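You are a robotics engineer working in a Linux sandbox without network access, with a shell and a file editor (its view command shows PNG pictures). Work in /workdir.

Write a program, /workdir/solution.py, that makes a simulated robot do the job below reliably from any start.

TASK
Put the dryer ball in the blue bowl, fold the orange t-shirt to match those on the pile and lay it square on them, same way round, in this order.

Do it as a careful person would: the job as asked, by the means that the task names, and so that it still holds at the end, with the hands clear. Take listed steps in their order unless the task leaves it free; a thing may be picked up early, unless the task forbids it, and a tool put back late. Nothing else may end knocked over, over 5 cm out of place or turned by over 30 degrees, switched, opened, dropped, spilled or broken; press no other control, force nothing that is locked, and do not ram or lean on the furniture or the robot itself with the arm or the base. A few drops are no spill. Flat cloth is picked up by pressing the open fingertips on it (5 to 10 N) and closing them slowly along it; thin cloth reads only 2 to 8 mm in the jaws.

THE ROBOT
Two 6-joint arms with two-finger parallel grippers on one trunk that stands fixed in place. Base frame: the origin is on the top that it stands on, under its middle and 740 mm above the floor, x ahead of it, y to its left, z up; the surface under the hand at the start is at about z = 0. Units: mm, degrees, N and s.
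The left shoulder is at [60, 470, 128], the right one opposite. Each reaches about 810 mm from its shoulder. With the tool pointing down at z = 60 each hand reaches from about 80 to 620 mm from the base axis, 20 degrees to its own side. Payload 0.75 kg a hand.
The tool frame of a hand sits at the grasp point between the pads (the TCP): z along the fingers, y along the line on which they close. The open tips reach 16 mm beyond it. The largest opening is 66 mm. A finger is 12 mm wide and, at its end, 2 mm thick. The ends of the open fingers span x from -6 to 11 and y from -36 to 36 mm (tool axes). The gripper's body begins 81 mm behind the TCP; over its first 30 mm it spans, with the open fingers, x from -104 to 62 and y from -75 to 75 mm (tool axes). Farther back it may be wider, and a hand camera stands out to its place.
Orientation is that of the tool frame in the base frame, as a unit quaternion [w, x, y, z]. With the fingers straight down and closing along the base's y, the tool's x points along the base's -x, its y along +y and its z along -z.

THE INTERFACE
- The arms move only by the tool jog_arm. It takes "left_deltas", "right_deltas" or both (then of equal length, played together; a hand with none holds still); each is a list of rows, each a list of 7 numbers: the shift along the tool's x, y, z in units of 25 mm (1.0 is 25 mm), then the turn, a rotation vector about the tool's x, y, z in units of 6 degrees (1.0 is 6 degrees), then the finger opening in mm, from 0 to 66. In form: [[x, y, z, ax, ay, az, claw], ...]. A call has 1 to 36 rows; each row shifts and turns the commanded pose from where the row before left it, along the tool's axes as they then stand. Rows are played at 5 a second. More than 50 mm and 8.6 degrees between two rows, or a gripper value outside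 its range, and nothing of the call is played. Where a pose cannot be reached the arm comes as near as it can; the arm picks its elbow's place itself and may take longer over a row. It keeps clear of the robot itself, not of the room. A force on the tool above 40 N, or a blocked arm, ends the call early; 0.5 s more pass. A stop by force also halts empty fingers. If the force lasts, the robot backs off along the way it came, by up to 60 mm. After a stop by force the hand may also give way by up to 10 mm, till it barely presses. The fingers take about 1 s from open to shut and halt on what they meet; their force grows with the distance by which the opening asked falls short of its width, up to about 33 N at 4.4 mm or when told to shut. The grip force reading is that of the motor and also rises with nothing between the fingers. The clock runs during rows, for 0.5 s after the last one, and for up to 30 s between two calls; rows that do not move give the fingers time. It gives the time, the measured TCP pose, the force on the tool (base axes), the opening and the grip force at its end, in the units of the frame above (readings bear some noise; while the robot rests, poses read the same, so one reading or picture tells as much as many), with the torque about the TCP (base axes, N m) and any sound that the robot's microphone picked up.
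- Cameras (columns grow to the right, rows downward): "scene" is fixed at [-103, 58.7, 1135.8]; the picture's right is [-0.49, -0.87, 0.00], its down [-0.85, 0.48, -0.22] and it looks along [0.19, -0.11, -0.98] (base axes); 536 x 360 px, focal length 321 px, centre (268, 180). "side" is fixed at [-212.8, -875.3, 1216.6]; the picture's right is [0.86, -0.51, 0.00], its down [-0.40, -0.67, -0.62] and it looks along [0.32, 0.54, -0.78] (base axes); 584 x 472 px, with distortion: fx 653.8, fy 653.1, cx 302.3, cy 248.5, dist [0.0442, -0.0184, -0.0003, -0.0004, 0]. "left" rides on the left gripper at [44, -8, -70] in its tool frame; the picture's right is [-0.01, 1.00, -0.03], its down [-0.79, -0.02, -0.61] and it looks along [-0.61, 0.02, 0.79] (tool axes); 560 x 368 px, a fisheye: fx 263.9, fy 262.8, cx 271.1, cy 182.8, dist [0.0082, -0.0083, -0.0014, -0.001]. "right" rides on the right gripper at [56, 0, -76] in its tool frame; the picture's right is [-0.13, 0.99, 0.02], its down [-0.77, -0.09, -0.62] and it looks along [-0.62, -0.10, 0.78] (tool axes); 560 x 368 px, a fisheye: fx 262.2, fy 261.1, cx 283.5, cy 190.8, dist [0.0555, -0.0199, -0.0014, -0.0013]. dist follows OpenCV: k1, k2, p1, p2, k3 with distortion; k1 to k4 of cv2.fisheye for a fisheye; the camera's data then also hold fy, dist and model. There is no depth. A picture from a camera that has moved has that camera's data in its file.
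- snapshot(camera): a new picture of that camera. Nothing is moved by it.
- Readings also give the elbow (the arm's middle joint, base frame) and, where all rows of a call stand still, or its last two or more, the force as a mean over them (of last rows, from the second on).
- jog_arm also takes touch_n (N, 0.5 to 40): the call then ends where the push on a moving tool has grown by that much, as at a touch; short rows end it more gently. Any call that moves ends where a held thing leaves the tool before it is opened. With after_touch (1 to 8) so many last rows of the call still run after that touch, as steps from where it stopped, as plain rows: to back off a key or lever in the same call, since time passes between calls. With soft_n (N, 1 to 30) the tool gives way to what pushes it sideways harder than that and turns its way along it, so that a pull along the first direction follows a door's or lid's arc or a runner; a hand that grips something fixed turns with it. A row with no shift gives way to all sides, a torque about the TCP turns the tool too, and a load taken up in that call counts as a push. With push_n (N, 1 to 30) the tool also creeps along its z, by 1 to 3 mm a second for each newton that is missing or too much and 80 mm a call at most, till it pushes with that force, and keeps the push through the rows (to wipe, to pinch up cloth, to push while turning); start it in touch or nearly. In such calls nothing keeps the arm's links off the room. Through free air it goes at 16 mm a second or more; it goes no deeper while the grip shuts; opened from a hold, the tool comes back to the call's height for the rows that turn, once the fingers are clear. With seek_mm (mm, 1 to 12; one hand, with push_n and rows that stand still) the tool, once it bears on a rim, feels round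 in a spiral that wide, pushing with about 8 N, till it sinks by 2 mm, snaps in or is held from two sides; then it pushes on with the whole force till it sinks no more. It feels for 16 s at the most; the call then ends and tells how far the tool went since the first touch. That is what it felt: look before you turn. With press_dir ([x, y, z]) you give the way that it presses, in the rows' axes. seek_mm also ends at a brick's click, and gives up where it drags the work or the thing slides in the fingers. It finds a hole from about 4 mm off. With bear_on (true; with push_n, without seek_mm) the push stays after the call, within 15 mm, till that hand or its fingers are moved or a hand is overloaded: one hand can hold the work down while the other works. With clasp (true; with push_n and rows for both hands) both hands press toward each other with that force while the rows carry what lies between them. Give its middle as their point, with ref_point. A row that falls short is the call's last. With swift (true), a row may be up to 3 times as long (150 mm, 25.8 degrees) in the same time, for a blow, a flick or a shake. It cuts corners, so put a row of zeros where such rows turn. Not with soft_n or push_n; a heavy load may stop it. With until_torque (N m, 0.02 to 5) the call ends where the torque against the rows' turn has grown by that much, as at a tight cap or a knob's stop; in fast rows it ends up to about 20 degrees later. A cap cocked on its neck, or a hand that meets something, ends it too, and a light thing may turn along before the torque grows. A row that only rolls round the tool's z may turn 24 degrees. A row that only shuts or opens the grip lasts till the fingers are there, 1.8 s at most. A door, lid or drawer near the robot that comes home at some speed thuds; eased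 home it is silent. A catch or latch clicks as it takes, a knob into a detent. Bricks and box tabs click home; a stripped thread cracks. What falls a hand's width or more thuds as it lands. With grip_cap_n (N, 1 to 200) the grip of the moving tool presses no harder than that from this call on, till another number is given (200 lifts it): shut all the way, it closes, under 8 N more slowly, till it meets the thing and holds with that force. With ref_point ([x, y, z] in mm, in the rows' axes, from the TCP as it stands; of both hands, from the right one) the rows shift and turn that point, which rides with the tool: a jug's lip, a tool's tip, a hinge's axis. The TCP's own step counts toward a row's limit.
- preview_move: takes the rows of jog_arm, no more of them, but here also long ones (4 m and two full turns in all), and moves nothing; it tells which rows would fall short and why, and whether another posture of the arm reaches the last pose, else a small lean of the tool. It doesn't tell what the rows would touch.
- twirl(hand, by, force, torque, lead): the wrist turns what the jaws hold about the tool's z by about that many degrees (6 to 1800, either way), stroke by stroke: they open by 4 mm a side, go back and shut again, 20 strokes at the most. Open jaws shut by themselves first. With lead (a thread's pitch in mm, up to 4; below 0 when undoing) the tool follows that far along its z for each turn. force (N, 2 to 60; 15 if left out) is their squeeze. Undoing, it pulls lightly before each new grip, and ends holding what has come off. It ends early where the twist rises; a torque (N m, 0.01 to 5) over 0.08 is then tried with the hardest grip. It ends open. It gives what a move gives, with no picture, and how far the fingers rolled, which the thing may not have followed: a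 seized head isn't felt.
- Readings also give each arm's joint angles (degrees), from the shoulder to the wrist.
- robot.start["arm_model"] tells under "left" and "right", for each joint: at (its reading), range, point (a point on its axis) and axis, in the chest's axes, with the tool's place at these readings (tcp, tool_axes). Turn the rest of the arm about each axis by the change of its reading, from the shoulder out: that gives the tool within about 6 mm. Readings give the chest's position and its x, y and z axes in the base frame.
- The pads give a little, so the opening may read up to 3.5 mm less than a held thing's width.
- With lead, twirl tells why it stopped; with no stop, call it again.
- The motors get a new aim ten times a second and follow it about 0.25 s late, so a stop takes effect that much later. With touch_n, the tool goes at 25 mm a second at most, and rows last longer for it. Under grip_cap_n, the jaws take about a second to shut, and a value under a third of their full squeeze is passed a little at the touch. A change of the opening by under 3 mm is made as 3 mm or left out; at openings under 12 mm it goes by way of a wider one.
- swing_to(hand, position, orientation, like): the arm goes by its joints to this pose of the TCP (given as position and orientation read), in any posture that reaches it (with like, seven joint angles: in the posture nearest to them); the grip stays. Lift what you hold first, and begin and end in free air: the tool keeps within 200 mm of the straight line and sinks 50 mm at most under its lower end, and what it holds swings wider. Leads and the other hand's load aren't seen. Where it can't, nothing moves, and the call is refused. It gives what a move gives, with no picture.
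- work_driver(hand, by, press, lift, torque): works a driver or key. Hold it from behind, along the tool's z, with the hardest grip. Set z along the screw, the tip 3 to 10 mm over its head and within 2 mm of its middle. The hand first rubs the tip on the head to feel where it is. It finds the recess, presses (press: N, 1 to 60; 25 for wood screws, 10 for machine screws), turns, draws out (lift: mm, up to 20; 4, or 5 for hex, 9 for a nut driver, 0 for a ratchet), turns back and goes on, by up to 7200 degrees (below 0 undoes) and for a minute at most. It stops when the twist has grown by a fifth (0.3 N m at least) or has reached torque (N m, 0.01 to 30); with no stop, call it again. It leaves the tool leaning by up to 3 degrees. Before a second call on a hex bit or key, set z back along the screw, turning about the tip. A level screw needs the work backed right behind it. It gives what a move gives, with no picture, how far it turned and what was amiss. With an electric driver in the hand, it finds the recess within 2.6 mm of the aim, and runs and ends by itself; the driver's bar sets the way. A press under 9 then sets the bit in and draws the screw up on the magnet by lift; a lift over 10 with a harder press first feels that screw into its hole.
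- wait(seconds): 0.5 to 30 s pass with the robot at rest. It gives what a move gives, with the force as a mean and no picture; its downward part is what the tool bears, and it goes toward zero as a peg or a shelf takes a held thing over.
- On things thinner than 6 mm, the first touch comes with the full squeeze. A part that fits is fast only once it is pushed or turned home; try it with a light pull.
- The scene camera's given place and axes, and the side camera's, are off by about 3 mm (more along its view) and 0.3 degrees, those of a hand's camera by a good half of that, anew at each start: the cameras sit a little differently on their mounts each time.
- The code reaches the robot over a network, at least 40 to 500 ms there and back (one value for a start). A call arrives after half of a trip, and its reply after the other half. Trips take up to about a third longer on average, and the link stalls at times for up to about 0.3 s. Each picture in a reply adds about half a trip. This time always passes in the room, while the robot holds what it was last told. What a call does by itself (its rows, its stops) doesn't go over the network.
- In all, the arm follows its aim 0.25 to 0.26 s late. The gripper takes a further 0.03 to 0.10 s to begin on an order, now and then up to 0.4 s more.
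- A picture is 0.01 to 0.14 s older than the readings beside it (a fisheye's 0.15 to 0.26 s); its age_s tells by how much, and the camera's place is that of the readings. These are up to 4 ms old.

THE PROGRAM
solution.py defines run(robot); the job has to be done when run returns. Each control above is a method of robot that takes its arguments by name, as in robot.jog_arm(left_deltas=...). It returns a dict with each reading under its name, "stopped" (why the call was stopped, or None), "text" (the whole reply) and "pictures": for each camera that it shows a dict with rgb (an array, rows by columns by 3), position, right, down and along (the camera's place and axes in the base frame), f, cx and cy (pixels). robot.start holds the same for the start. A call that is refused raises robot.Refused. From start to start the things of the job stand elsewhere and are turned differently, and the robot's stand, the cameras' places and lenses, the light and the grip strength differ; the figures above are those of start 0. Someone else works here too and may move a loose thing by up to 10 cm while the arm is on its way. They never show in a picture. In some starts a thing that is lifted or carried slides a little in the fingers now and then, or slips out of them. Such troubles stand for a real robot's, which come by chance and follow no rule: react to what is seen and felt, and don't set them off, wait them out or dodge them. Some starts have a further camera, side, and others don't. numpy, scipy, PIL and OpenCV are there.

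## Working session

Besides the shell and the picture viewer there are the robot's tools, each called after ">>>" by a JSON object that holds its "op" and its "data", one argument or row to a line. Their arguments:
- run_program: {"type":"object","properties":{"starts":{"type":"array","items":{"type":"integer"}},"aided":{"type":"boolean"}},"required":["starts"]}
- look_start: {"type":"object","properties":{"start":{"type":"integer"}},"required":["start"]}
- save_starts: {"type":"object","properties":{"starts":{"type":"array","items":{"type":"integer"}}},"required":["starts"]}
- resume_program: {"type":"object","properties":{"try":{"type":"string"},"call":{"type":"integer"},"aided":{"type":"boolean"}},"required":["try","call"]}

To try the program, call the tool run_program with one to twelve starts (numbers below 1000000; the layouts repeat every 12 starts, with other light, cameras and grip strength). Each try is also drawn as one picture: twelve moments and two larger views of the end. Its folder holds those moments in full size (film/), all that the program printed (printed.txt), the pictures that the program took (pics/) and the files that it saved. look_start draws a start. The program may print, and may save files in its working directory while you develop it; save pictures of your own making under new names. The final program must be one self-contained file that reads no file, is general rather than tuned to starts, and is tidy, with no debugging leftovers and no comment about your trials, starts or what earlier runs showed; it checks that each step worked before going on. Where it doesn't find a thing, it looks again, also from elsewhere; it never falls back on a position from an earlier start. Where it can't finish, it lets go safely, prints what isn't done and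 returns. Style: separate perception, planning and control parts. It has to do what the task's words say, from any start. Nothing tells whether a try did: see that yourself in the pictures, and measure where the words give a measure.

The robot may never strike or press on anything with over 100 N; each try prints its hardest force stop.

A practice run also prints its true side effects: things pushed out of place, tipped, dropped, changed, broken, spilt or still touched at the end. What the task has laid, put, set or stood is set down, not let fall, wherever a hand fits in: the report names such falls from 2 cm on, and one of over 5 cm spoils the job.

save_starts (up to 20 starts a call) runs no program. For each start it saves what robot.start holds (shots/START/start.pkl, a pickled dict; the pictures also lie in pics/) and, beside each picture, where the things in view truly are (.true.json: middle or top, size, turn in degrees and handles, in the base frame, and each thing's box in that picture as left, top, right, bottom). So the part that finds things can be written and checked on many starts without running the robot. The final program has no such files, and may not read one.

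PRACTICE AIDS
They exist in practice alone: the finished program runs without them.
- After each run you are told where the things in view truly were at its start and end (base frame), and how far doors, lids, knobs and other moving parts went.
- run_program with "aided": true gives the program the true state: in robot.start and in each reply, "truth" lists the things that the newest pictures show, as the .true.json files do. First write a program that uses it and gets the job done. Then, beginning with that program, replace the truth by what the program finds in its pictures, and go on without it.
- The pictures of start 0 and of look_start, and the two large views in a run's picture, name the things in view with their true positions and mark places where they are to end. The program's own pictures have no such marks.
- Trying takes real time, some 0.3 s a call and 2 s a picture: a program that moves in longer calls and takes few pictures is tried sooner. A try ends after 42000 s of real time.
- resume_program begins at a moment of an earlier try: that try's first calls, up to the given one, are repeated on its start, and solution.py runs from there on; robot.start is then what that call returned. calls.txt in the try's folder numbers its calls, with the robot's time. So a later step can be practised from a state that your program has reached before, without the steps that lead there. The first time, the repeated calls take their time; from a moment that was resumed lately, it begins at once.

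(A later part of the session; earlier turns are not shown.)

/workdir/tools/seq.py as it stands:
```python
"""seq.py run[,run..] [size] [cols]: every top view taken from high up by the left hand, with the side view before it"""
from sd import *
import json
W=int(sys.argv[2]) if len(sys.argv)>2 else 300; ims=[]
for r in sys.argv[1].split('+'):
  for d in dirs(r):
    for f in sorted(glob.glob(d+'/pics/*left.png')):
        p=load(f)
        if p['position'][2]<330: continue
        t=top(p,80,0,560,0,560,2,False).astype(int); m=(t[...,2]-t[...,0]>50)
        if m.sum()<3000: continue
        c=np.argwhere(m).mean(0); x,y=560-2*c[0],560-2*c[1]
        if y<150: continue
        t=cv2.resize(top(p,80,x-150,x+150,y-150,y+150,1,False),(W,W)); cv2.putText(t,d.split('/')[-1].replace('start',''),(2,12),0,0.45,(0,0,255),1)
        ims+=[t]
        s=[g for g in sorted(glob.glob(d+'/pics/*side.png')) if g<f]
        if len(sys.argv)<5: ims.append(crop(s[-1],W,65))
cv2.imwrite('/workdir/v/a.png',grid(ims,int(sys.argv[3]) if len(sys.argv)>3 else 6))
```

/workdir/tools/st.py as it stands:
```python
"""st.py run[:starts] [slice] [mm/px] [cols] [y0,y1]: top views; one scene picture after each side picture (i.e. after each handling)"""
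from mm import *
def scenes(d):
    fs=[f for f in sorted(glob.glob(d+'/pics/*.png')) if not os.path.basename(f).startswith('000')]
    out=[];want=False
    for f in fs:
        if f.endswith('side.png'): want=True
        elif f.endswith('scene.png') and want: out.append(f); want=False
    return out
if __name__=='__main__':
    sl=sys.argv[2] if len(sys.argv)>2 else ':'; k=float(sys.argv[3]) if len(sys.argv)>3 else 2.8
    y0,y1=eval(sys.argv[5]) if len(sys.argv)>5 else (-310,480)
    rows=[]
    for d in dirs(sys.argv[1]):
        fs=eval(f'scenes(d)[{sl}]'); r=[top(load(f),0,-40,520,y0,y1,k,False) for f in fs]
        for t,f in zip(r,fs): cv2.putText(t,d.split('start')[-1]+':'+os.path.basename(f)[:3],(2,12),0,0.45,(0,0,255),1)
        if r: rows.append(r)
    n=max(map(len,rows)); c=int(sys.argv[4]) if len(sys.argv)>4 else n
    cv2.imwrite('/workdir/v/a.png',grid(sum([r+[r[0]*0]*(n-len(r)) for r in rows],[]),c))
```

>>> {"op": "run_program", "data": {
  "starts": [228,229,230,231,232,233,234,235,236,237,238,239],
  "aided": true
}}

```text
start 228: the program ran to its end; ended at 371 s after 218 calls; force stops 0; side effects: none; picture: runs/035_start228/film.png
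truly, at the start (base frame, mm): dryer ball middle [100.0, 258.0, 27.0], turned 71.0 degrees; blue bowl top [272.0, -494.0, 3.0], turned 97.0 degrees; orange t-shirt middle [270.0, -110.0, 20.0], its own corners (two of the hem, then the upper outer ends) [[311.0, -108.0, 2.0], [319.0, -85.0, 1.0], [238.0, -19.0, 1.0], [392.0, -172.0, 1.0]], the middle of its top edge [281.0, -158.0, 1.0], 28% lying open; folded t-shirt middle [336.0, 383.0, 51.0], turned 91.0 degrees; folded t-shirt middle [328.0, 375.0, 30.0], turned 92.0 degrees; folded t-shirt middle [334.0, 384.0, 10.0], turned 89.0 degrees; enamel bowl middle [272.0, -494.0, 19.0], turned 97.0 degrees; side brush middle [265.0, 832.0, 41.0], turned 88.0 degrees
truly, at the end (base frame, mm): dryer ball middle [269.0, -497.0, 31.0], turned -17.0 degrees; blue bowl top [272.0, -494.0, 3.0], turned 97.0 degrees; orange t-shirt middle [344.0, 371.0, 75.0], its own corners (two of the hem, then the upper outer ends) [[258.0, 291.0, 64.0], [262.0, 383.0, 66.0], [346.0, 323.0, 86.0], [310.0, 384.0, 80.0]], the middle of its top edge [230.0, 355.0, 63.0], 26% lying open; folded t-shirt middle [317.0, 376.0, 51.0], turned 104.0 degrees; enamel bowl middle [272.0, -494.0, 19.0], turned 97.0 degrees; folded t-shirt middle [327.0, 367.0, 30.0], turned 98.0 degrees; folded t-shirt middle [332.0, 371.0, 10.0], turned 96.0 degrees; side brush middle [265.0, 832.0, 41.0], turned 88.0 degrees; side brush middle [105.0, 838.0, 41.0], turned 88.0 degrees

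start 229: the program ran to its end; ended at 466 s after 258 calls; force stops 0; side effects: none; picture: runs/035_start229/film.png
truly, at the start (base frame, mm): dryer ball middle [56.0, 201.0, 26.0], turned -123.0 degrees; blue bowl top [237.0, -402.0, 3.0], turned 83.0 degrees; orange t-shirt middle [157.0, -86.0, 20.0], its own corners (two of the hem, then the upper outer ends) [[199.0, -91.0, 2.0], [209.0, -69.0, 0.0], [139.0, 9.0, 0.0], [269.0, -166.0, 1.0]], the middle of its top edge [161.0, -135.0, 0.0], 28% lying open; enamel bowl middle [237.0, -402.0, 20.0], turned 83.0 degrees; folded t-shirt middle [291.0, 293.0, 51.0], turned 96.0 degrees; folded t-shirt middle [285.0, 283.0, 30.0], turned 97.0 degrees; folded t-shirt middle [289.0, 289.0, 9.0], turned 95.0 degrees
truly, at the end (base frame, mm): dryer ball middle [242.0, -400.0, 30.0], turned -123.0 degrees; blue bowl top [237.0, -402.0, 3.0], turned 83.0 degrees; orange t-shirt middle [300.0, 288.0, 74.0], its own corners (two of the hem, then the upper outer ends) [[203.0, 259.0, 72.0], [216.0, 281.0, 71.0], [296.0, 243.0, 76.0], [258.0, 307.0, 74.0]], the middle of its top edge [197.0, 271.0, 77.0], 25% lying open; enamel bowl middle [237.0, -402.0, 20.0], turned 83.0 degrees; folded t-shirt middle [294.0, 286.0, 51.0], turned 96.0 degrees; folded t-shirt middle [288.0, 276.0, 30.0], turned 97.0 degrees; folded t-shirt middle [293.0, 281.0, 9.0], turned 95.0 degrees; side brush middle [284.0, 767.0, 39.0], turned 84.0 degrees; side brush middle [125.0, 784.0, 39.0], turned 84.0 degrees

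start 230: the program ran to its end; ended at 457 s after 229 calls; force stops 0; side effects: none; picture: runs/035_start230/film.png
truly, at the start (base frame, mm): dryer ball middle [105.0, 292.0, 21.0], turned 118.0 degrees; blue bowl top [294.0, -416.0, -2.0], turned 52.0 degrees; orange t-shirt middle [205.0, -49.0, 15.0], its own corners (two of the hem, then the upper outer ends) [[239.0, -72.0, -4.0], [259.0, -58.0, -4.0], [233.0, 43.0, -5.0], [267.0, -171.0, -4.0]], the middle of its top edge [185.0, -94.0, -5.0], 29% lying open; enamel bowl middle [294.0, -416.0, 13.0], turned 52.0 degrees; folded t-shirt middle [301.0, 358.0, 46.0], turned 93.0 degrees; folded t-shirt middle [294.0, 351.0, 25.0], turned 95.0 degrees; folded t-shirt middle [300.0, 360.0, 4.0], turned 92.0 degrees
truly, at the end (base frame, mm): dryer ball middle [292.0, -411.0, 25.0], turned 43.0 degrees; blue bowl top [294.0, -416.0, -2.0], turned 52.0 degrees; orange t-shirt middle [316.0, 346.0, 69.0], its own corners (two of the hem, then the upper outer ends) [[248.0, 299.0, 62.0], [243.0, 348.0, 66.0], [338.0, 314.0, 78.0], [292.0, 309.0, 81.0]], the middle of its top edge [200.0, 324.0, 58.0], 27% lying open; folded t-shirt middle [298.0, 349.0, 46.0], turned 98.0 degrees; enamel bowl middle [294.0, -416.0, 13.0], turned 52.0 degrees; folded t-shirt middle [293.0, 338.0, 25.0], turned 99.0 degrees; folded t-shirt middle [297.0, 344.0, 4.0], turned 97.0 degrees; side brush middle [196.0, 818.0, 36.0], turned 92.0 degrees

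start 231: the program ran to its end; ended at 639 s after 341 calls; force stops 0; side effects: tee pile was pushed out of place; picture: runs/035_start231/film.png
truly, at the start (base frame, mm): dryer ball middle [18.0, 328.0, 21.0], turned -59.0 degrees; blue bowl top [158.0, -292.0, 0.0], turned 103.0 degrees; orange t-shirt middle [242.0, -38.0, 17.0], its own corners (two of the hem, then the upper outer ends) [[281.0, -51.0, -1.0], [296.0, -32.0, -2.0], [244.0, 59.0, -3.0], [334.0, -139.0, -2.0]], the middle of its top edge [235.0, -86.0, -3.0], 29% lying open; folded t-shirt middle [233.0, 254.0, 48.0], turned 107.0 degrees; folded t-shirt middle [229.0, 243.0, 27.0], turned 108.0 degrees; folded t-shirt middle [232.0, 250.0, 6.0], turned 105.0 degrees; enamel bowl middle [158.0, -292.0, 17.0], turned 103.0 degrees
truly, at the end (base frame, mm): dryer ball middle [157.0, -297.0, 25.0], turned -59.0 degrees; blue bowl top [158.0, -292.0, 0.0], turned 103.0 degrees; orange t-shirt middle [252.0, 267.0, 55.0], its own corners (two of the hem, then the upper outer ends) [[173.0, 112.0, 23.0], [155.0, 266.0, 74.0], [256.0, 214.0, 70.0], [370.0, 204.0, 5.0]], the middle of its top edge [226.0, 367.0, 70.0], 33% lying open; enamel bowl middle [158.0, -292.0, 17.0], turned 103.0 degrees; folded t-shirt middle [180.0, 224.0, 27.0], turned 104.0 degrees; folded t-shirt middle [159.0, 227.0, 48.0], turned 105.0 degrees; folded t-shirt middle [185.0, 231.0, 6.0], turned 101.0 degrees; side brush middle [139.0, 863.0, 34.0], turned 95.0 degrees

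start 232: the program ran to its end; ended at 421 s after 230 calls; force stops 0; side effects: none; picture: runs/035_start232/film.png
truly, at the start (base frame, mm): dryer ball middle [73.0, 311.0, 24.0], turned 72.0 degrees; blue bowl top [357.0, -252.0, 4.0], turned 75.0 degrees; orange t-shirt middle [249.0, 45.0, 21.0], its own corners (two of the hem, then the upper outer ends) [[280.0, 17.0, 2.0], [301.0, 28.0, 1.0], [290.0, 132.0, 1.0], [293.0, -85.0, 2.0]], the middle of its top edge [224.0, 3.0, 1.0], 28% lying open; folded t-shirt middle [284.0, 332.0, 52.0], turned 89.0 degrees; folded t-shirt middle [276.0, 326.0, 31.0], turned 90.0 degrees; enamel bowl middle [357.0, -252.0, 20.0], turned 75.0 degrees; folded t-shirt middle [283.0, 334.0, 10.0], turned 88.0 degrees
truly, at the end (base frame, mm): dryer ball middle [362.0, -238.0, 28.0], turned 47.0 degrees; blue bowl top [359.0, -249.0, 4.0], turned 79.0 degrees; orange t-shirt middle [290.0, 317.0, 78.0], its own corners (two of the hem, then the upper outer ends) [[199.0, 299.0, 69.0], [223.0, 330.0, 77.0], [304.0, 268.0, 87.0], [263.0, 374.0, 73.0]], the middle of its top edge [180.0, 326.0, 64.0], 24% lying open; folded t-shirt middle [280.0, 318.0, 52.0], turned 89.0 degrees; folded t-shirt middle [276.0, 312.0, 31.0], turned 88.0 degrees; folded t-shirt middle [282.0, 318.0, 10.0], turned 85.0 degrees; enamel bowl middle [359.0, -249.0, 20.0], turned 79.0 degrees

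start 233: the program ran to its end; ended at 378 s after 230 calls; force stops 0; side effects: none; picture: runs/035_start233/film.png
truly, at the start (base frame, mm): dryer ball middle [72.0, 268.0, 24.0], turned 17.0 degrees; blue bowl top [266.0, -323.0, 2.0], turned 69.0 degrees; orange t-shirt middle [296.0, -90.0, 18.0], its own corners (two of the hem, then the upper outer ends) [[328.0, -117.0, 0.0], [349.0, -104.0, -1.0], [333.0, -1.0, -1.0], [346.0, -218.0, -1.0]], the middle of its top edge [272.0, -133.0, -1.0], 29% lying open; enamel bowl middle [266.0, -323.0, 17.0], turned 69.0 degrees; folded t-shirt middle [307.0, 313.0, 50.0], turned 84.0 degrees; folded t-shirt middle [301.0, 312.0, 28.0], turned 85.0 degrees; folded t-shirt middle [308.0, 320.0, 8.0], turned 82.0 degrees
truly, at the end (base frame, mm): dryer ball middle [269.0, -306.0, 27.0], turned -20.0 degrees; blue bowl top [266.0, -322.0, 2.0], turned 69.0 degrees; orange t-shirt middle [319.0, 298.0, 74.0], its own corners (two of the hem, then the upper outer ends) [[250.0, 288.0, 72.0], [231.0, 320.0, 65.0], [303.0, 249.0, 77.0], [303.0, 351.0, 72.0]], the middle of its top edge [211.0, 310.0, 61.0], 27% lying open; folded t-shirt middle [309.0, 306.0, 50.0], turned 86.0 degrees; folded t-shirt middle [303.0, 303.0, 28.0], turned 87.0 degrees; folded t-shirt middle [309.0, 309.0, 8.0], turned 85.0 degrees; enamel bowl middle [266.0, -322.0, 17.0], turned 69.0 degrees; side brush middle [228.0, 834.0, 35.0], turned 89.0 degrees

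start 234: the program ran to its end; ended at 377 s after 207 calls; force stops 0; side effects: none; picture: runs/035_start234/film.png
truly, at the start (base frame, mm): dryer ball middle [23.0, 187.0, 17.0], turned -88.0 degrees; blue bowl top [364.0, -310.0, -6.0], turned 94.0 degrees; orange t-shirt middle [180.0, -134.0, 11.0], its own corners (two of the hem, then the upper outer ends) [[211.0, -162.0, -7.0], [232.0, -150.0, -8.0], [219.0, -46.0, -9.0], [226.0, -264.0, -8.0]], the middle of its top edge [155.0, -177.0, -8.0], 28% lying open; enamel bowl middle [364.0, -310.0, 11.0], turned 94.0 degrees; folded t-shirt middle [313.0, 358.0, 42.0], turned 102.0 degrees; folded t-shirt middle [307.0, 350.0, 21.0], turned 103.0 degrees; folded t-shirt middle [311.0, 355.0, 0.0], turned 100.0 degrees
truly, at the end (base frame, mm): dryer ball middle [364.0, -300.0, 21.0], turned -122.0 degrees; blue bowl top [365.0, -307.0, -6.0], turned 98.0 degrees; orange t-shirt middle [345.0, 372.0, 59.0], its own corners (two of the hem, then the upper outer ends) [[243.0, 247.0, 61.0], [226.0, 367.0, 62.0], [338.0, 340.0, 73.0], [504.0, 392.0, -3.0]], the middle of its top edge [287.0, 434.0, 80.0], 35% lying open; folded t-shirt middle [315.0, 348.0, 42.0], turned 98.0 degrees; folded t-shirt middle [310.0, 338.0, 21.0], turned 100.0 degrees; folded t-shirt middle [315.0, 340.0, 0.0], turned 98.0 degrees; enamel bowl middle [365.0, -307.0, 11.0], turned 98.0 degrees; side brush middle [273.0, 803.0, 33.0], turned 87.0 degrees; side brush middle [114.0, 812.0, 33.0], turned 87.0 degrees

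start 235: the program ran to its end; ended at 451 s after 233 calls; force stops 0; side effects: none; picture: runs/035_start235/film.png
truly, at the start (base frame, mm): dryer ball middle [33.0, 269.0, 16.0], turned -140.0 degrees; blue bowl top [150.0, -222.0, -6.0], turned 103.0 degrees; orange t-shirt middle [242.0, 55.0, 11.0], its own corners (two of the hem, then the upper outer ends) [[281.0, 40.0, -7.0], [297.0, 59.0, -8.0], [248.0, 151.0, -9.0], [330.0, -50.0, -8.0]], the middle of its top edge [233.0, 7.0, -8.0], 29% lying open; folded t-shirt middle [318.0, 385.0, 42.0], turned 100.0 degrees; folded t-shirt middle [312.0, 374.0, 21.0], turned 101.0 degrees; folded t-shirt middle [316.0, 382.0, 0.0], turned 98.0 degrees; enamel bowl middle [150.0, -222.0, 9.0], turned 103.0 degrees
truly, at the end (base frame, mm): dryer ball middle [143.0, -225.0, 20.0], turned -136.0 degrees; blue bowl top [150.0, -222.0, -6.0], turned 103.0 degrees; orange t-shirt middle [335.0, 379.0, 66.0], its own corners (two of the hem, then the upper outer ends) [[253.0, 350.0, 57.0], [250.0, 377.0, 56.0], [316.0, 411.0, 76.0], [299.0, 367.0, 75.0]], the middle of its top edge [219.0, 366.0, 54.0], 25% lying open; folded t-shirt middle [325.0, 377.0, 42.0], turned 101.0 degrees; folded t-shirt middle [321.0, 369.0, 21.0], turned 102.0 degrees; folded t-shirt middle [326.0, 373.0, 0.0], turned 100.0 degrees; enamel bowl middle [150.0, -222.0, 9.0], turned 103.0 degrees

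start 236: the program ran to its end; ended at 504 s after 287 calls; force stops 0; side effects: none; picture: runs/035_start236/film.png
truly, at the start (base frame, mm): dryer ball middle [11.0, 204.0, 25.0], turned -77.0 degrees; blue bowl top [224.0, -253.0, 3.0], turned 101.0 degrees; orange t-shirt middle [243.0, 22.0, 20.0], its own corners (two of the hem, then the upper outer ends) [[284.0, 13.0, 1.0], [297.0, 34.0, 0.0], [236.0, 118.0, 0.0], [346.0, -69.0, 1.0]], the middle of its top edge [242.0, -27.0, 0.0], 29% lying open; enamel bowl middle [224.0, -253.0, 19.0], turned 101.0 degrees; folded t-shirt middle [305.0, 393.0, 51.0], turned 89.0 degrees; folded t-shirt middle [297.0, 386.0, 30.0], turned 90.0 degrees; folded t-shirt middle [305.0, 394.0, 9.0], turned 88.0 degrees
truly, at the end (base frame, mm): dryer ball middle [231.0, -246.0, 29.0], turned -83.0 degrees; blue bowl top [224.0, -253.0, 3.0], turned 101.0 degrees; orange t-shirt middle [309.0, 380.0, 75.0], its own corners (two of the hem, then the upper outer ends) [[222.0, 347.0, 70.0], [244.0, 375.0, 74.0], [305.0, 350.0, 85.0], [276.0, 436.0, 72.0]], the middle of its top edge [196.0, 363.0, 63.0], 25% lying open; folded t-shirt middle [296.0, 385.0, 51.0], turned 97.0 degrees; folded t-shirt middle [294.0, 374.0, 30.0], turned 96.0 degrees; folded t-shirt middle [299.0, 378.0, 9.0], turned 94.0 degrees; enamel bowl middle [224.0, -253.0, 19.0], turned 101.0 degrees
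FAIL Setback('the pile did not slide back')

start 237: the program ran to its end; ended at 234 s after 161 calls; force stops 1, the hardest at 40 N; side effects: child tee is still touched; picture: runs/035_start237/film.png
truly, at the start (base frame, mm): dryer ball middle [-4.0, 279.0, 23.0], turned 82.0 degrees; blue bowl top [240.0, -349.0, 2.0], turned 61.0 degrees; orange t-shirt middle [230.0, 13.0, 19.0], its own corners (two of the hem, then the upper outer ends) [[270.0, 0.0, 1.0], [285.0, 20.0, -1.0], [231.0, 109.0, -1.0], [325.0, -87.0, 0.0]], the middle of its top edge [225.0, -36.0, -1.0], 29% lying open; folded t-shirt middle [204.0, 274.0, 50.0], turned 92.0 degrees; folded t-shirt middle [196.0, 268.0, 29.0], turned 93.0 degrees; enamel bowl middle [240.0, -349.0, 18.0], turned 61.0 degrees; folded t-shirt middle [204.0, 277.0, 8.0], turned 90.0 degrees
truly, at the end (base frame, mm): dryer ball middle [238.0, -353.0, 27.0], turned 53.0 degrees; blue bowl top [240.0, -349.0, 2.0], turned 61.0 degrees; orange t-shirt middle [305.0, -22.0, 11.0], its own corners (two of the hem, then the upper outer ends) [[397.0, -67.0, 5.0], [386.0, 57.0, 16.0], [337.0, 10.0, 8.0], [363.0, -55.0, 2.0]], the middle of its top edge [426.0, -1.0, 0.0], 28% lying open; folded t-shirt middle [196.0, 268.0, 29.0], turned 93.0 degrees; folded t-shirt middle [204.0, 277.0, 8.0], turned 90.0 degrees; folded t-shirt middle [204.0, 274.0, 50.0], turned 92.0 degrees; enamel bowl middle [240.0, -349.0, 18.0], turned 61.0 degrees
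FAIL Setback('a move was cut short (stopped in row 4 (right hand): the force on the tool passed

start 238: the program ran to its end; ended at 382 s after 222 calls; force stops 0; side effects: none; picture: runs/035_start238/film.png
truly, at the start (base frame, mm): dryer ball middle [-5.0, 331.0, 19.0], turned 40.0 degrees; blue bowl top [257.0, -308.0, -2.0], turned 53.0 degrees; orange t-shirt middle [179.0, -21.0, 15.0], its own corners (two of the hem, then the upper outer ends) [[221.0, -27.0, -3.0], [232.0, -6.0, -4.0], [165.0, 74.0, -5.0], [289.0, -104.0, -4.0]], the middle of its top edge [182.0, -70.0, -4.0], 29% lying open; enamel bowl middle [257.0, -308.0, 15.0], turned 53.0 degrees; folded t-shirt middle [281.0, 317.0, 46.0], turned 80.0 degrees; folded t-shirt middle [275.0, 320.0, 25.0], turned 81.0 degrees; folded t-shirt middle [282.0, 324.0, 4.0], turned 79.0 degrees
truly, at the end (base frame, mm): dryer ball middle [251.0, -300.0, 23.0], turned 80.0 degrees; blue bowl top [255.0, -306.0, -2.0], turned 52.0 degrees; orange t-shirt middle [286.0, 304.0, 72.0], its own corners (two of the hem, then the upper outer ends) [[201.0, 308.0, 69.0], [223.0, 333.0, 73.0], [278.0, 262.0, 80.0], [245.0, 319.0, 82.0]], the middle of its top edge [190.0, 317.0, 58.0], 23% lying open; folded t-shirt middle [279.0, 316.0, 46.0], turned 81.0 degrees; folded t-shirt middle [275.0, 320.0, 25.0], turned 82.0 degrees; folded t-shirt middle [282.0, 325.0, 4.0], turned 79.0 degrees; enamel bowl middle [255.0, -306.0, 15.0], turned 52.0 degrees; side brush middle [211.0, 829.0, 36.0], turned 90.0 degrees

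start 239: the program ran to its end; ended at 474 s after 269 calls; force stops 0; side effects: none; picture: runs/035_start239/film.png
truly, at the start (base frame, mm): dryer ball middle [52.0, 163.0, 23.0], turned 119.0 degrees; blue bowl top [221.0, -325.0, 0.0], turned 64.0 degrees; orange t-shirt middle [160.0, -83.0, 17.0], its own corners (two of the hem, then the upper outer ends) [[192.0, -110.0, -1.0], [213.0, -98.0, -3.0], [197.0, 6.0, -3.0], [210.0, -211.0, -2.0]], the middle of its top edge [136.0, -127.0, -3.0], 29% lying open; enamel bowl middle [221.0, -325.0, 17.0], turned 64.0 degrees; folded t-shirt middle [272.0, 296.0, 48.0], turned 105.0 degrees; folded t-shirt middle [267.0, 287.0, 27.0], turned 106.0 degrees; folded t-shirt middle [271.0, 292.0, 6.0], turned 104.0 degrees
truly, at the end (base frame, mm): dryer ball middle [217.0, -325.0, 27.0], turned 126.0 degrees; blue bowl top [221.0, -325.0, 0.0], turned 64.0 degrees; orange t-shirt middle [293.0, 291.0, 71.0], its own corners (two of the hem, then the upper outer ends) [[226.0, 255.0, 63.0], [215.0, 291.0, 63.0], [289.0, 240.0, 77.0], [255.0, 335.0, 73.0]], the middle of its top edge [183.0, 269.0, 61.0], 26% lying open; folded t-shirt middle [275.0, 298.0, 48.0], turned 105.0 degrees; folded t-shirt middle [271.0, 289.0, 27.0], turned 106.0 degrees; folded t-shirt middle [275.0, 292.0, 6.0], turned 104.0 degrees; enamel bowl middle [221.0, -325.0, 17.0], turned 64.0 degrees; side brush middle [192.0, 838.0, 34.0], turned 91.0 degrees
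FAIL Setback('the pile did not slide back')
```

```bash
cd /workdir; tools/pr 035; tools/ev 035 | cut -c1-400; cd tools; rm -f ../v/a.png; python seq.py 035 210 8 1
```

```text
228 strip 69+104 81+92 85+86 parcel L226 W184 h177 final L225 W190 a8 [-14 -9] final L227 W190 a2 [-5 -7]
229 strip 76+88 82+88 84+88 parcel L224 W175 h173 final L218 W182 a7 [-9 -2] final L217 W178 a0 [-2 1]
230 strip 73+78 86+85 82+85 parcel L224 W184 h176 final L222 W199 a4 [ -6 -12] final L219 W198 a2 [-3 -9]
231 strip 78+119 86+105 85+98 parcel L255 W206 h151 final L244 W235 a14 [50 20] final L250 W240 a-6 [ 33 -12]
232 strip 77+80 81+84 76+87 parcel L229 W174 h177 final L220 W187 a7 [-15 -5] final L218 W181 a2 [-9 1]
233 strip 78+80 87+86 86+85 parcel L228 W182 h178 final L228 W190 a7 [ -8 -14] final L225 W192 a2 [ 0 -6]
234 strip 77+115 90+95 91+83 parcel L226 W194 h175 final L245 W226 a6 [24 10] final L251 W219 a5 [23 5]
235 strip 77+78 82+85 80+87 parcel L226 W173 h176 final L225 W185 a6 [-19 -16] final L224 W182 a-1 [-5 -3]
236 strip 76+81 88+81 87+78 parcel L235 W177 h188 final L230 W195 a4 [-19 -11] final L230 W190 a2 [-14 -5]
237 strip 45+118 81+104 87+89 parcel L228 W201 h178
238 strip 58+87 82+83 79+84 parcel L226 W177 h173 final L204 W172 a9 [-11 -16] final L207 W171 a1 [ 0 -6]
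239 strip 69+92 79+88 80+83 parcel L228 W175 h177 final L232 W186 a2 [ -5 -17] final L227 W188 a-0 [ -3 -13]
228 shift -104 -108;lifted 54;shift -18 0;shift -14 0;
229 shift -56 -63;lifted 101;shift -8 0;
230 shift -76 -73;lifted 55;shift -18 0;shift -15 0;
231 shift -38 -48;lifted 87;shift 11 0;
232 shift -60 -58;lifted 130;shift -15 0;
233 MISS;shift -30 -33;lifted 34;shift -14 0;
234 shift -102 -108;lifted 58;shift 3 0;
235 shift -102 -113;lifted 47;shift -10 0;
236 shift -85 -88;lifted 34;shift -27 0;shift -19 0;shift -18 0;FAIL Traceback (most recent call last):;
237 MISS;FAIL Traceback (most recent call last):;
238 lifted 98;
239 shift -69 -73;lifted 76;shift -22 0;shift -20 0;shift -20 0;FAIL Traceback (most recent call last):;
```

View /workdir/v/a.png

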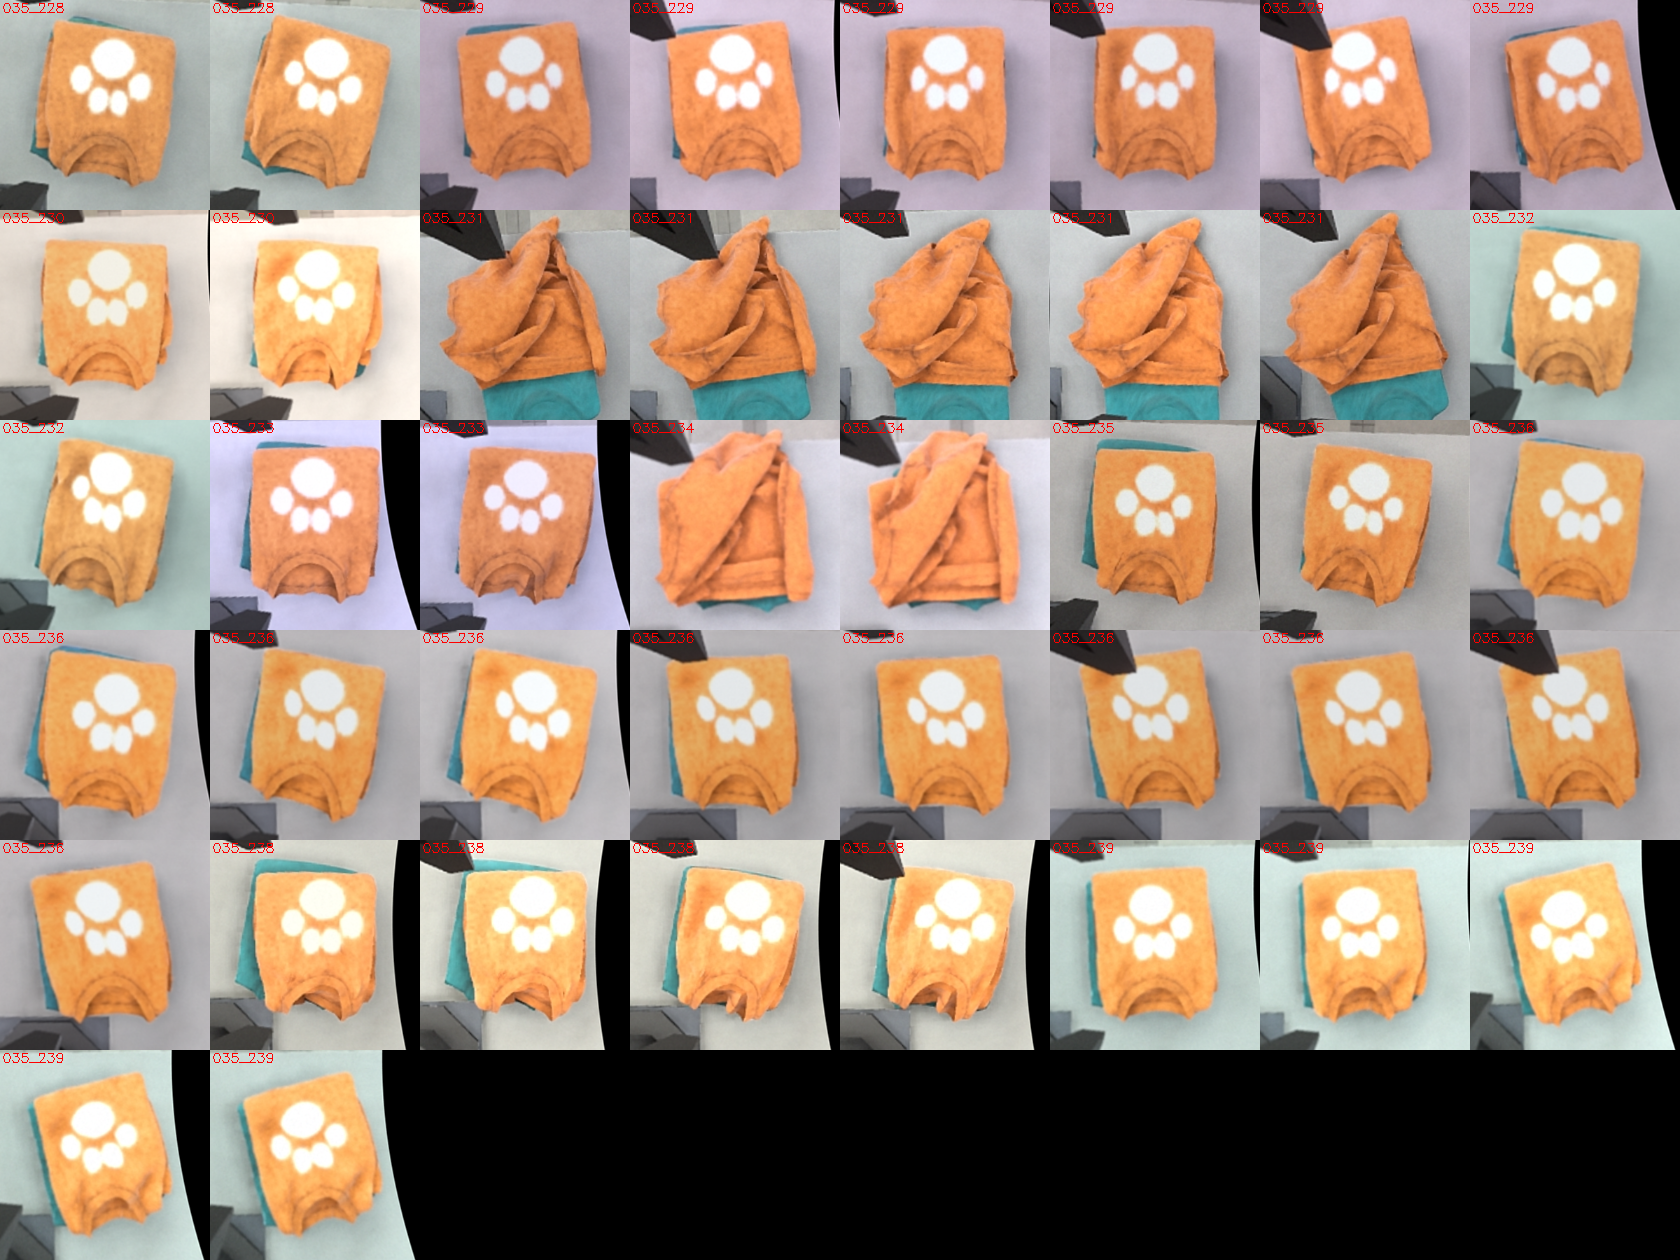

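```bash
cd /workdir && for s in 228 229 232 235 238 239; do grep -A9 "stack/carry" runs/035_start$s/log.txt | grep "^\[" | tail -n +2 | head -9 | grep -v "park" | sed 's/^\[[^]]*\] //; s/ w[0-9.]*//g' | awk -v s=$s 'NR!=2&&NR!=4{print s,$0}' | cut -c1-130; done; tools/lg 035_start237 14 220; cat tools/st2.py; cd tools;  rm -f ../v/a.png; python st.py 035:231,234,237 2:8 2.2 6 -280,280
```

```text
228 stack/carry l[277 349 80] e[ 2 -5 2] F[ 7 -4 1] L37 | r[248 216 79] e[8 0 1] F[ -3 -16 -1] L39
228 stack/let_go l[277 368 133] e[-2 -1 -6] F[ 0 -1 -4] L37 | r[240 200 110] e[ 3 -1 -28] F[ 1 1 -4] L37
228 stroke/press l[271 329 74] e[4 0 6] F[-1 3 16] L37 | r[247 246 74] e[ 4 4 19] F[ 0 2 10] L53
228 stroke/press l[271 329 74] e[4 0 4] F[-1 4 13] L37
228 stack/stroke l[272 346 74] e[ -2 -10 4] F[-6 -7 7] L38 | r[238 221 73] e[ 2 7 18] F[-1 -3 7] L42
228 stack/stroke l[270 347 127] e[-1 1 -5] F[ 0 0 -4] L37 | r[238 221 102] e[ 0 0 -30] F[ 0 1 -4] L42
229 stack/carry l[241 302 82] e[-1 -4 4] F[ 7 -6 0] L38 | r[243 180 79] e[2 4 1] F[ 6 19 5] L38
229 stack/let_go l[238 321 134] e[-4 0 -3] F[ 2 -2 -4] L37 | r[237 159 113] e[ -4 -2 -25] F[ 1 3 -4] L36
229 stroke/press l[247 284 74] e[ 1 -1 6] F[0 2 8] L38 | r[244 200 74] e[ 2 3 17] F[ 2 3 14] L39
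229 stack/stroke l[245 306 74] e[-1 -7 6] F[ 5 -6 2] L38 | r[238 179 74] e[-4 9 17] F[ 5 17 11] L40
229 stack/stroke l[242 307 129] e[-3 1 -3] F[ 2 0 -5] L37 | r[237 176 121] e[ -1 -3 -11] F[-2 -8 -3] L37
229 go/final l[300 284 371] e[-5 9 1] F[-4 2 -6] L22
232 stack/carry l[234 343 82] e[ 1 -7 4] F[ 5 -7 1] L30 | r[211 226 80] e[3 1 2] F[ 3 14 2] L37
232 stack/let_go l[233 361 136] e[-3 -1 -3] F[ 0 -1 -5] L30 | r[207 208 116] e[ 2 -2 -21] F[ 1 3 -5] L35
232 stroke/press l[232 331 74] e[ 3 -1 6] F[-1 2 12] L30 | r[214 248 73] e[ 4 3 18] F[1 4 9] L45
232 stack/stroke l[238 358 71] e[ 3 -2 3] F[0 0 2] L30 | r[207 224 71] e[ 3 7 16] F[ 3 14 8] L40
232 stack/stroke l[239 358 129] e[ 0 0 -3] F[ 0 0 -4] L30 | r[207 223 126] e[ 0 -1 -6] F[-1 -6 -2] L38
232 go/final l[286 314 368] e[ 1 4 -2] F[-4 2 -6] L22
235 stack/carry l[256 342 80] e[ 0 -4 2] F[ 7 -4 0] L33 | r[244 218 79] e[0 2 1] F[0 4 1] L40
235 stack/let_go l[253 358 137] e[-4 -2 -2] F[ 1 -1 -5] L33 | r[240 200 114] e[ -2 0 -23] F[ 0 0 -6] L38
235 stroke/press l[255 327 74] e[ 1 -1 6] F[1 0 4] L33 | r[246 241 70] e[ 3 4 15] F[0 1 8] L49
235 stroke/press l[255 327 72] e[ 2 -1 6] F[1 2 6] L33
235 stack/stroke l[258 353 69] e[ 2 -2 3] F[ 0 -2 1] L33 | r[240 218 69] e[-1 9 14] F[ 4 17 8] L42
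235 stack/stroke l[256 353 130] e[-2 0 -2] F[ 2 -1 -6] L33 | r[242 217 108] e[ 2 -1 -24] F[ 3 8 -3] L42
238 stack/carry l[221 372 81] e[ 1 -9 3] F[ 5 -8 -1] L24 | r[204 255 82] e[5 1 4] F[ -2 -12 0] L46
238 stack/let_go l[220 387 139] e[-1 -3 -3] F[ 1 -1 -5] L23 | r[198 235 109] e[ 2 -1 -25] F[ 0 2 -4] L43
238 stroke/press l[217 362 72] e[ 2 -3 4] F[0 1 5] L23 | r[204 276 75] e[ 5 4 20] F[ 1 1 10] L55
238 stack/stroke l[220 387 70] e[ 0 -5 2] F[-1 -2 0] L23 | r[197 250 73] e[ 2 5 18] F[-1 1 7] L43
238 stack/stroke l[219 384 129] e[-1 -3 -3] F[ 1 0 -5] L23 | r[197 249 105] e[ 0 -1 -27] F[ 0 4 -5] L45
238 go/final l[275 345 368] e[ 4 2 -2] F[ 1 0 -4] L22
239 stack/carry l[209 288 79] e[ 1 -5 1] F[ 6 -4 1] L34 | r[227 172 74] e[ 9 -1 -4] F[ 6 15 4] L38
239 stack/let_go l[205 307 133] e[-2 0 -6] F[ 0 -1 -6] L33 | r[217 153 111] e[ -1 -4 -26] F[ 0 2 -4] L36
239 stroke/press l[213 275 72] e[ 1 -3 4] F[ 1 -1 5] L33 | r[219 192 72] e[ 3 2 15] F[ 2 4 14] L40
239 stack/stroke l[211 301 68] e[ 2 -4 0] F[ 5 -5 0] L33 | r[215 170 71] e[-3 7 14] F[ 4 15 10] L40
239 stack/stroke l[210 302 127] e[-2 0 -5] F[ 0 -1 -6] L33 | r[217 166 111] e[ 2 -4 -21] F[ 0 -3 -4] L37
239 go/final l[276 279 368] e[-3 7 -2] F[-5 2 -7] L19
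parcel Box(frame=F([312.8 -17.2],7.8), length=np.float64(228.0603832307554), width=np.float64(201.32184970876415)) hang 178.25940294785906 collar [433.8  -6.1   0. ]
PROF parcel L228 W201 h178
   truth 153 [[392, -63, 38], [381, 57, 17], [334, 12, 8], [362, -52, 2]] neck [426.0, 1.0, 0.0] open 0.29 top 57.0 box [[202, 62], [224, -120], [420, -86], [425, 56]]
found the pile Box(frame=F([203.2 264.4],2.0), length=np.float64(215.53930631175743), width=np.float64(177.36640298529585))
beyond 40
   truth 154 [[392, -63, 38], [381, 57, 17], [334, 12, 8], [362, -52, 2]] neck [426.0, 1.0, 0.0] open 0.29 top 57.0 box [[202, 62], [224, -120], [420, -86], [425, 56]]
[155 230s/977] lift_parcel/take l[366 62 62] e[-1 -2 8] F[ 1 -1 3] w38.4 L13 | r[393 -93 60] e[5 0 6] F[3 2 3] w38.1 L13
   truth 156 [[392, -63, 38], [381, 57, 17], [334, 12, 8], [362, -52, 2]] neck [426.0, 1.0, 0.0] open 0.29 top 57.0 box [[202, 62], [224, -120], [420, -86], [425, 56]]
[159 232s/990] pinch/press l[369 63 6] e[ 1 -3 8] F[ 1 -1 6] w38.8 L13 | r[387 -93 5] e[4 1 6] F[2 2 3] w38.1 L13
[160 232s/1000] pinch/press l[369 62 6] e[ 1 -3 12] F[-2 2 13] w39.1 L14 | r[387 -92 3] e[ 4 1 11] F[ 0 -1 13] w38.4 L13
[161 234s/1020] take/pinch l[372 53 4] e[ 0 12 16] F[ 0 -1 2] w18.6 L15 | r[387 -90 2] e[ 8 -21 14] F[4 4 1] w16.1 L14
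   !! ['stopped in row 4 (right hand): the force on the tool passed its limit at 40 N (the readings are from after the stop); the commanded pose is now the measured one']
<run_path>.Setback: a move was cut short (stopped in row 4 (right hand): the force on the tool passed its limit at 40 N (the readings are from after the stop); the commanded pose is now the measured one)

"""st2.py run[:starts] indices mm/px cols : chosen states + final top view"""
from st import *
k=float(sys.argv[3]); ims=[]
for d in dirs(sys.argv[1]):
    fs=scenes(d); blank=top(load(d+'/pics/000_scene.png'),0,40,530,-250,250,k,False)*0; r=[]
    for i in eval(sys.argv[2]):
        r.append(top(load(fs[i]),0,40,530,-250,250,k,False) if i<len(fs) else blank.copy())
    if 'PROF final' in open(d+'/log.txt').read():
        p=load(sorted(glob.glob(d+'/pics/*left.png'))[-1]); t=top(p,80,0,560,0,560,2,False).astype(int); c=np.argwhere(t[...,2]-t[...,0]>50).mean(0); x,y=560-2*c[0],560-2*c[1]
        r.append(cv2.resize(top(p,80,x-150,x+150,y-150,y+150,1,False),blank.shape[1::-1]))
    else: r.append(blank.copy())
    cv2.putText(r[0],d.split('start')[-1],(2,12),0,0.45,(0,0,255),1); ims+=r
cv2.imwrite('/workdir/v/a.png',grid(ims,int(sys.argv[4])))
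```

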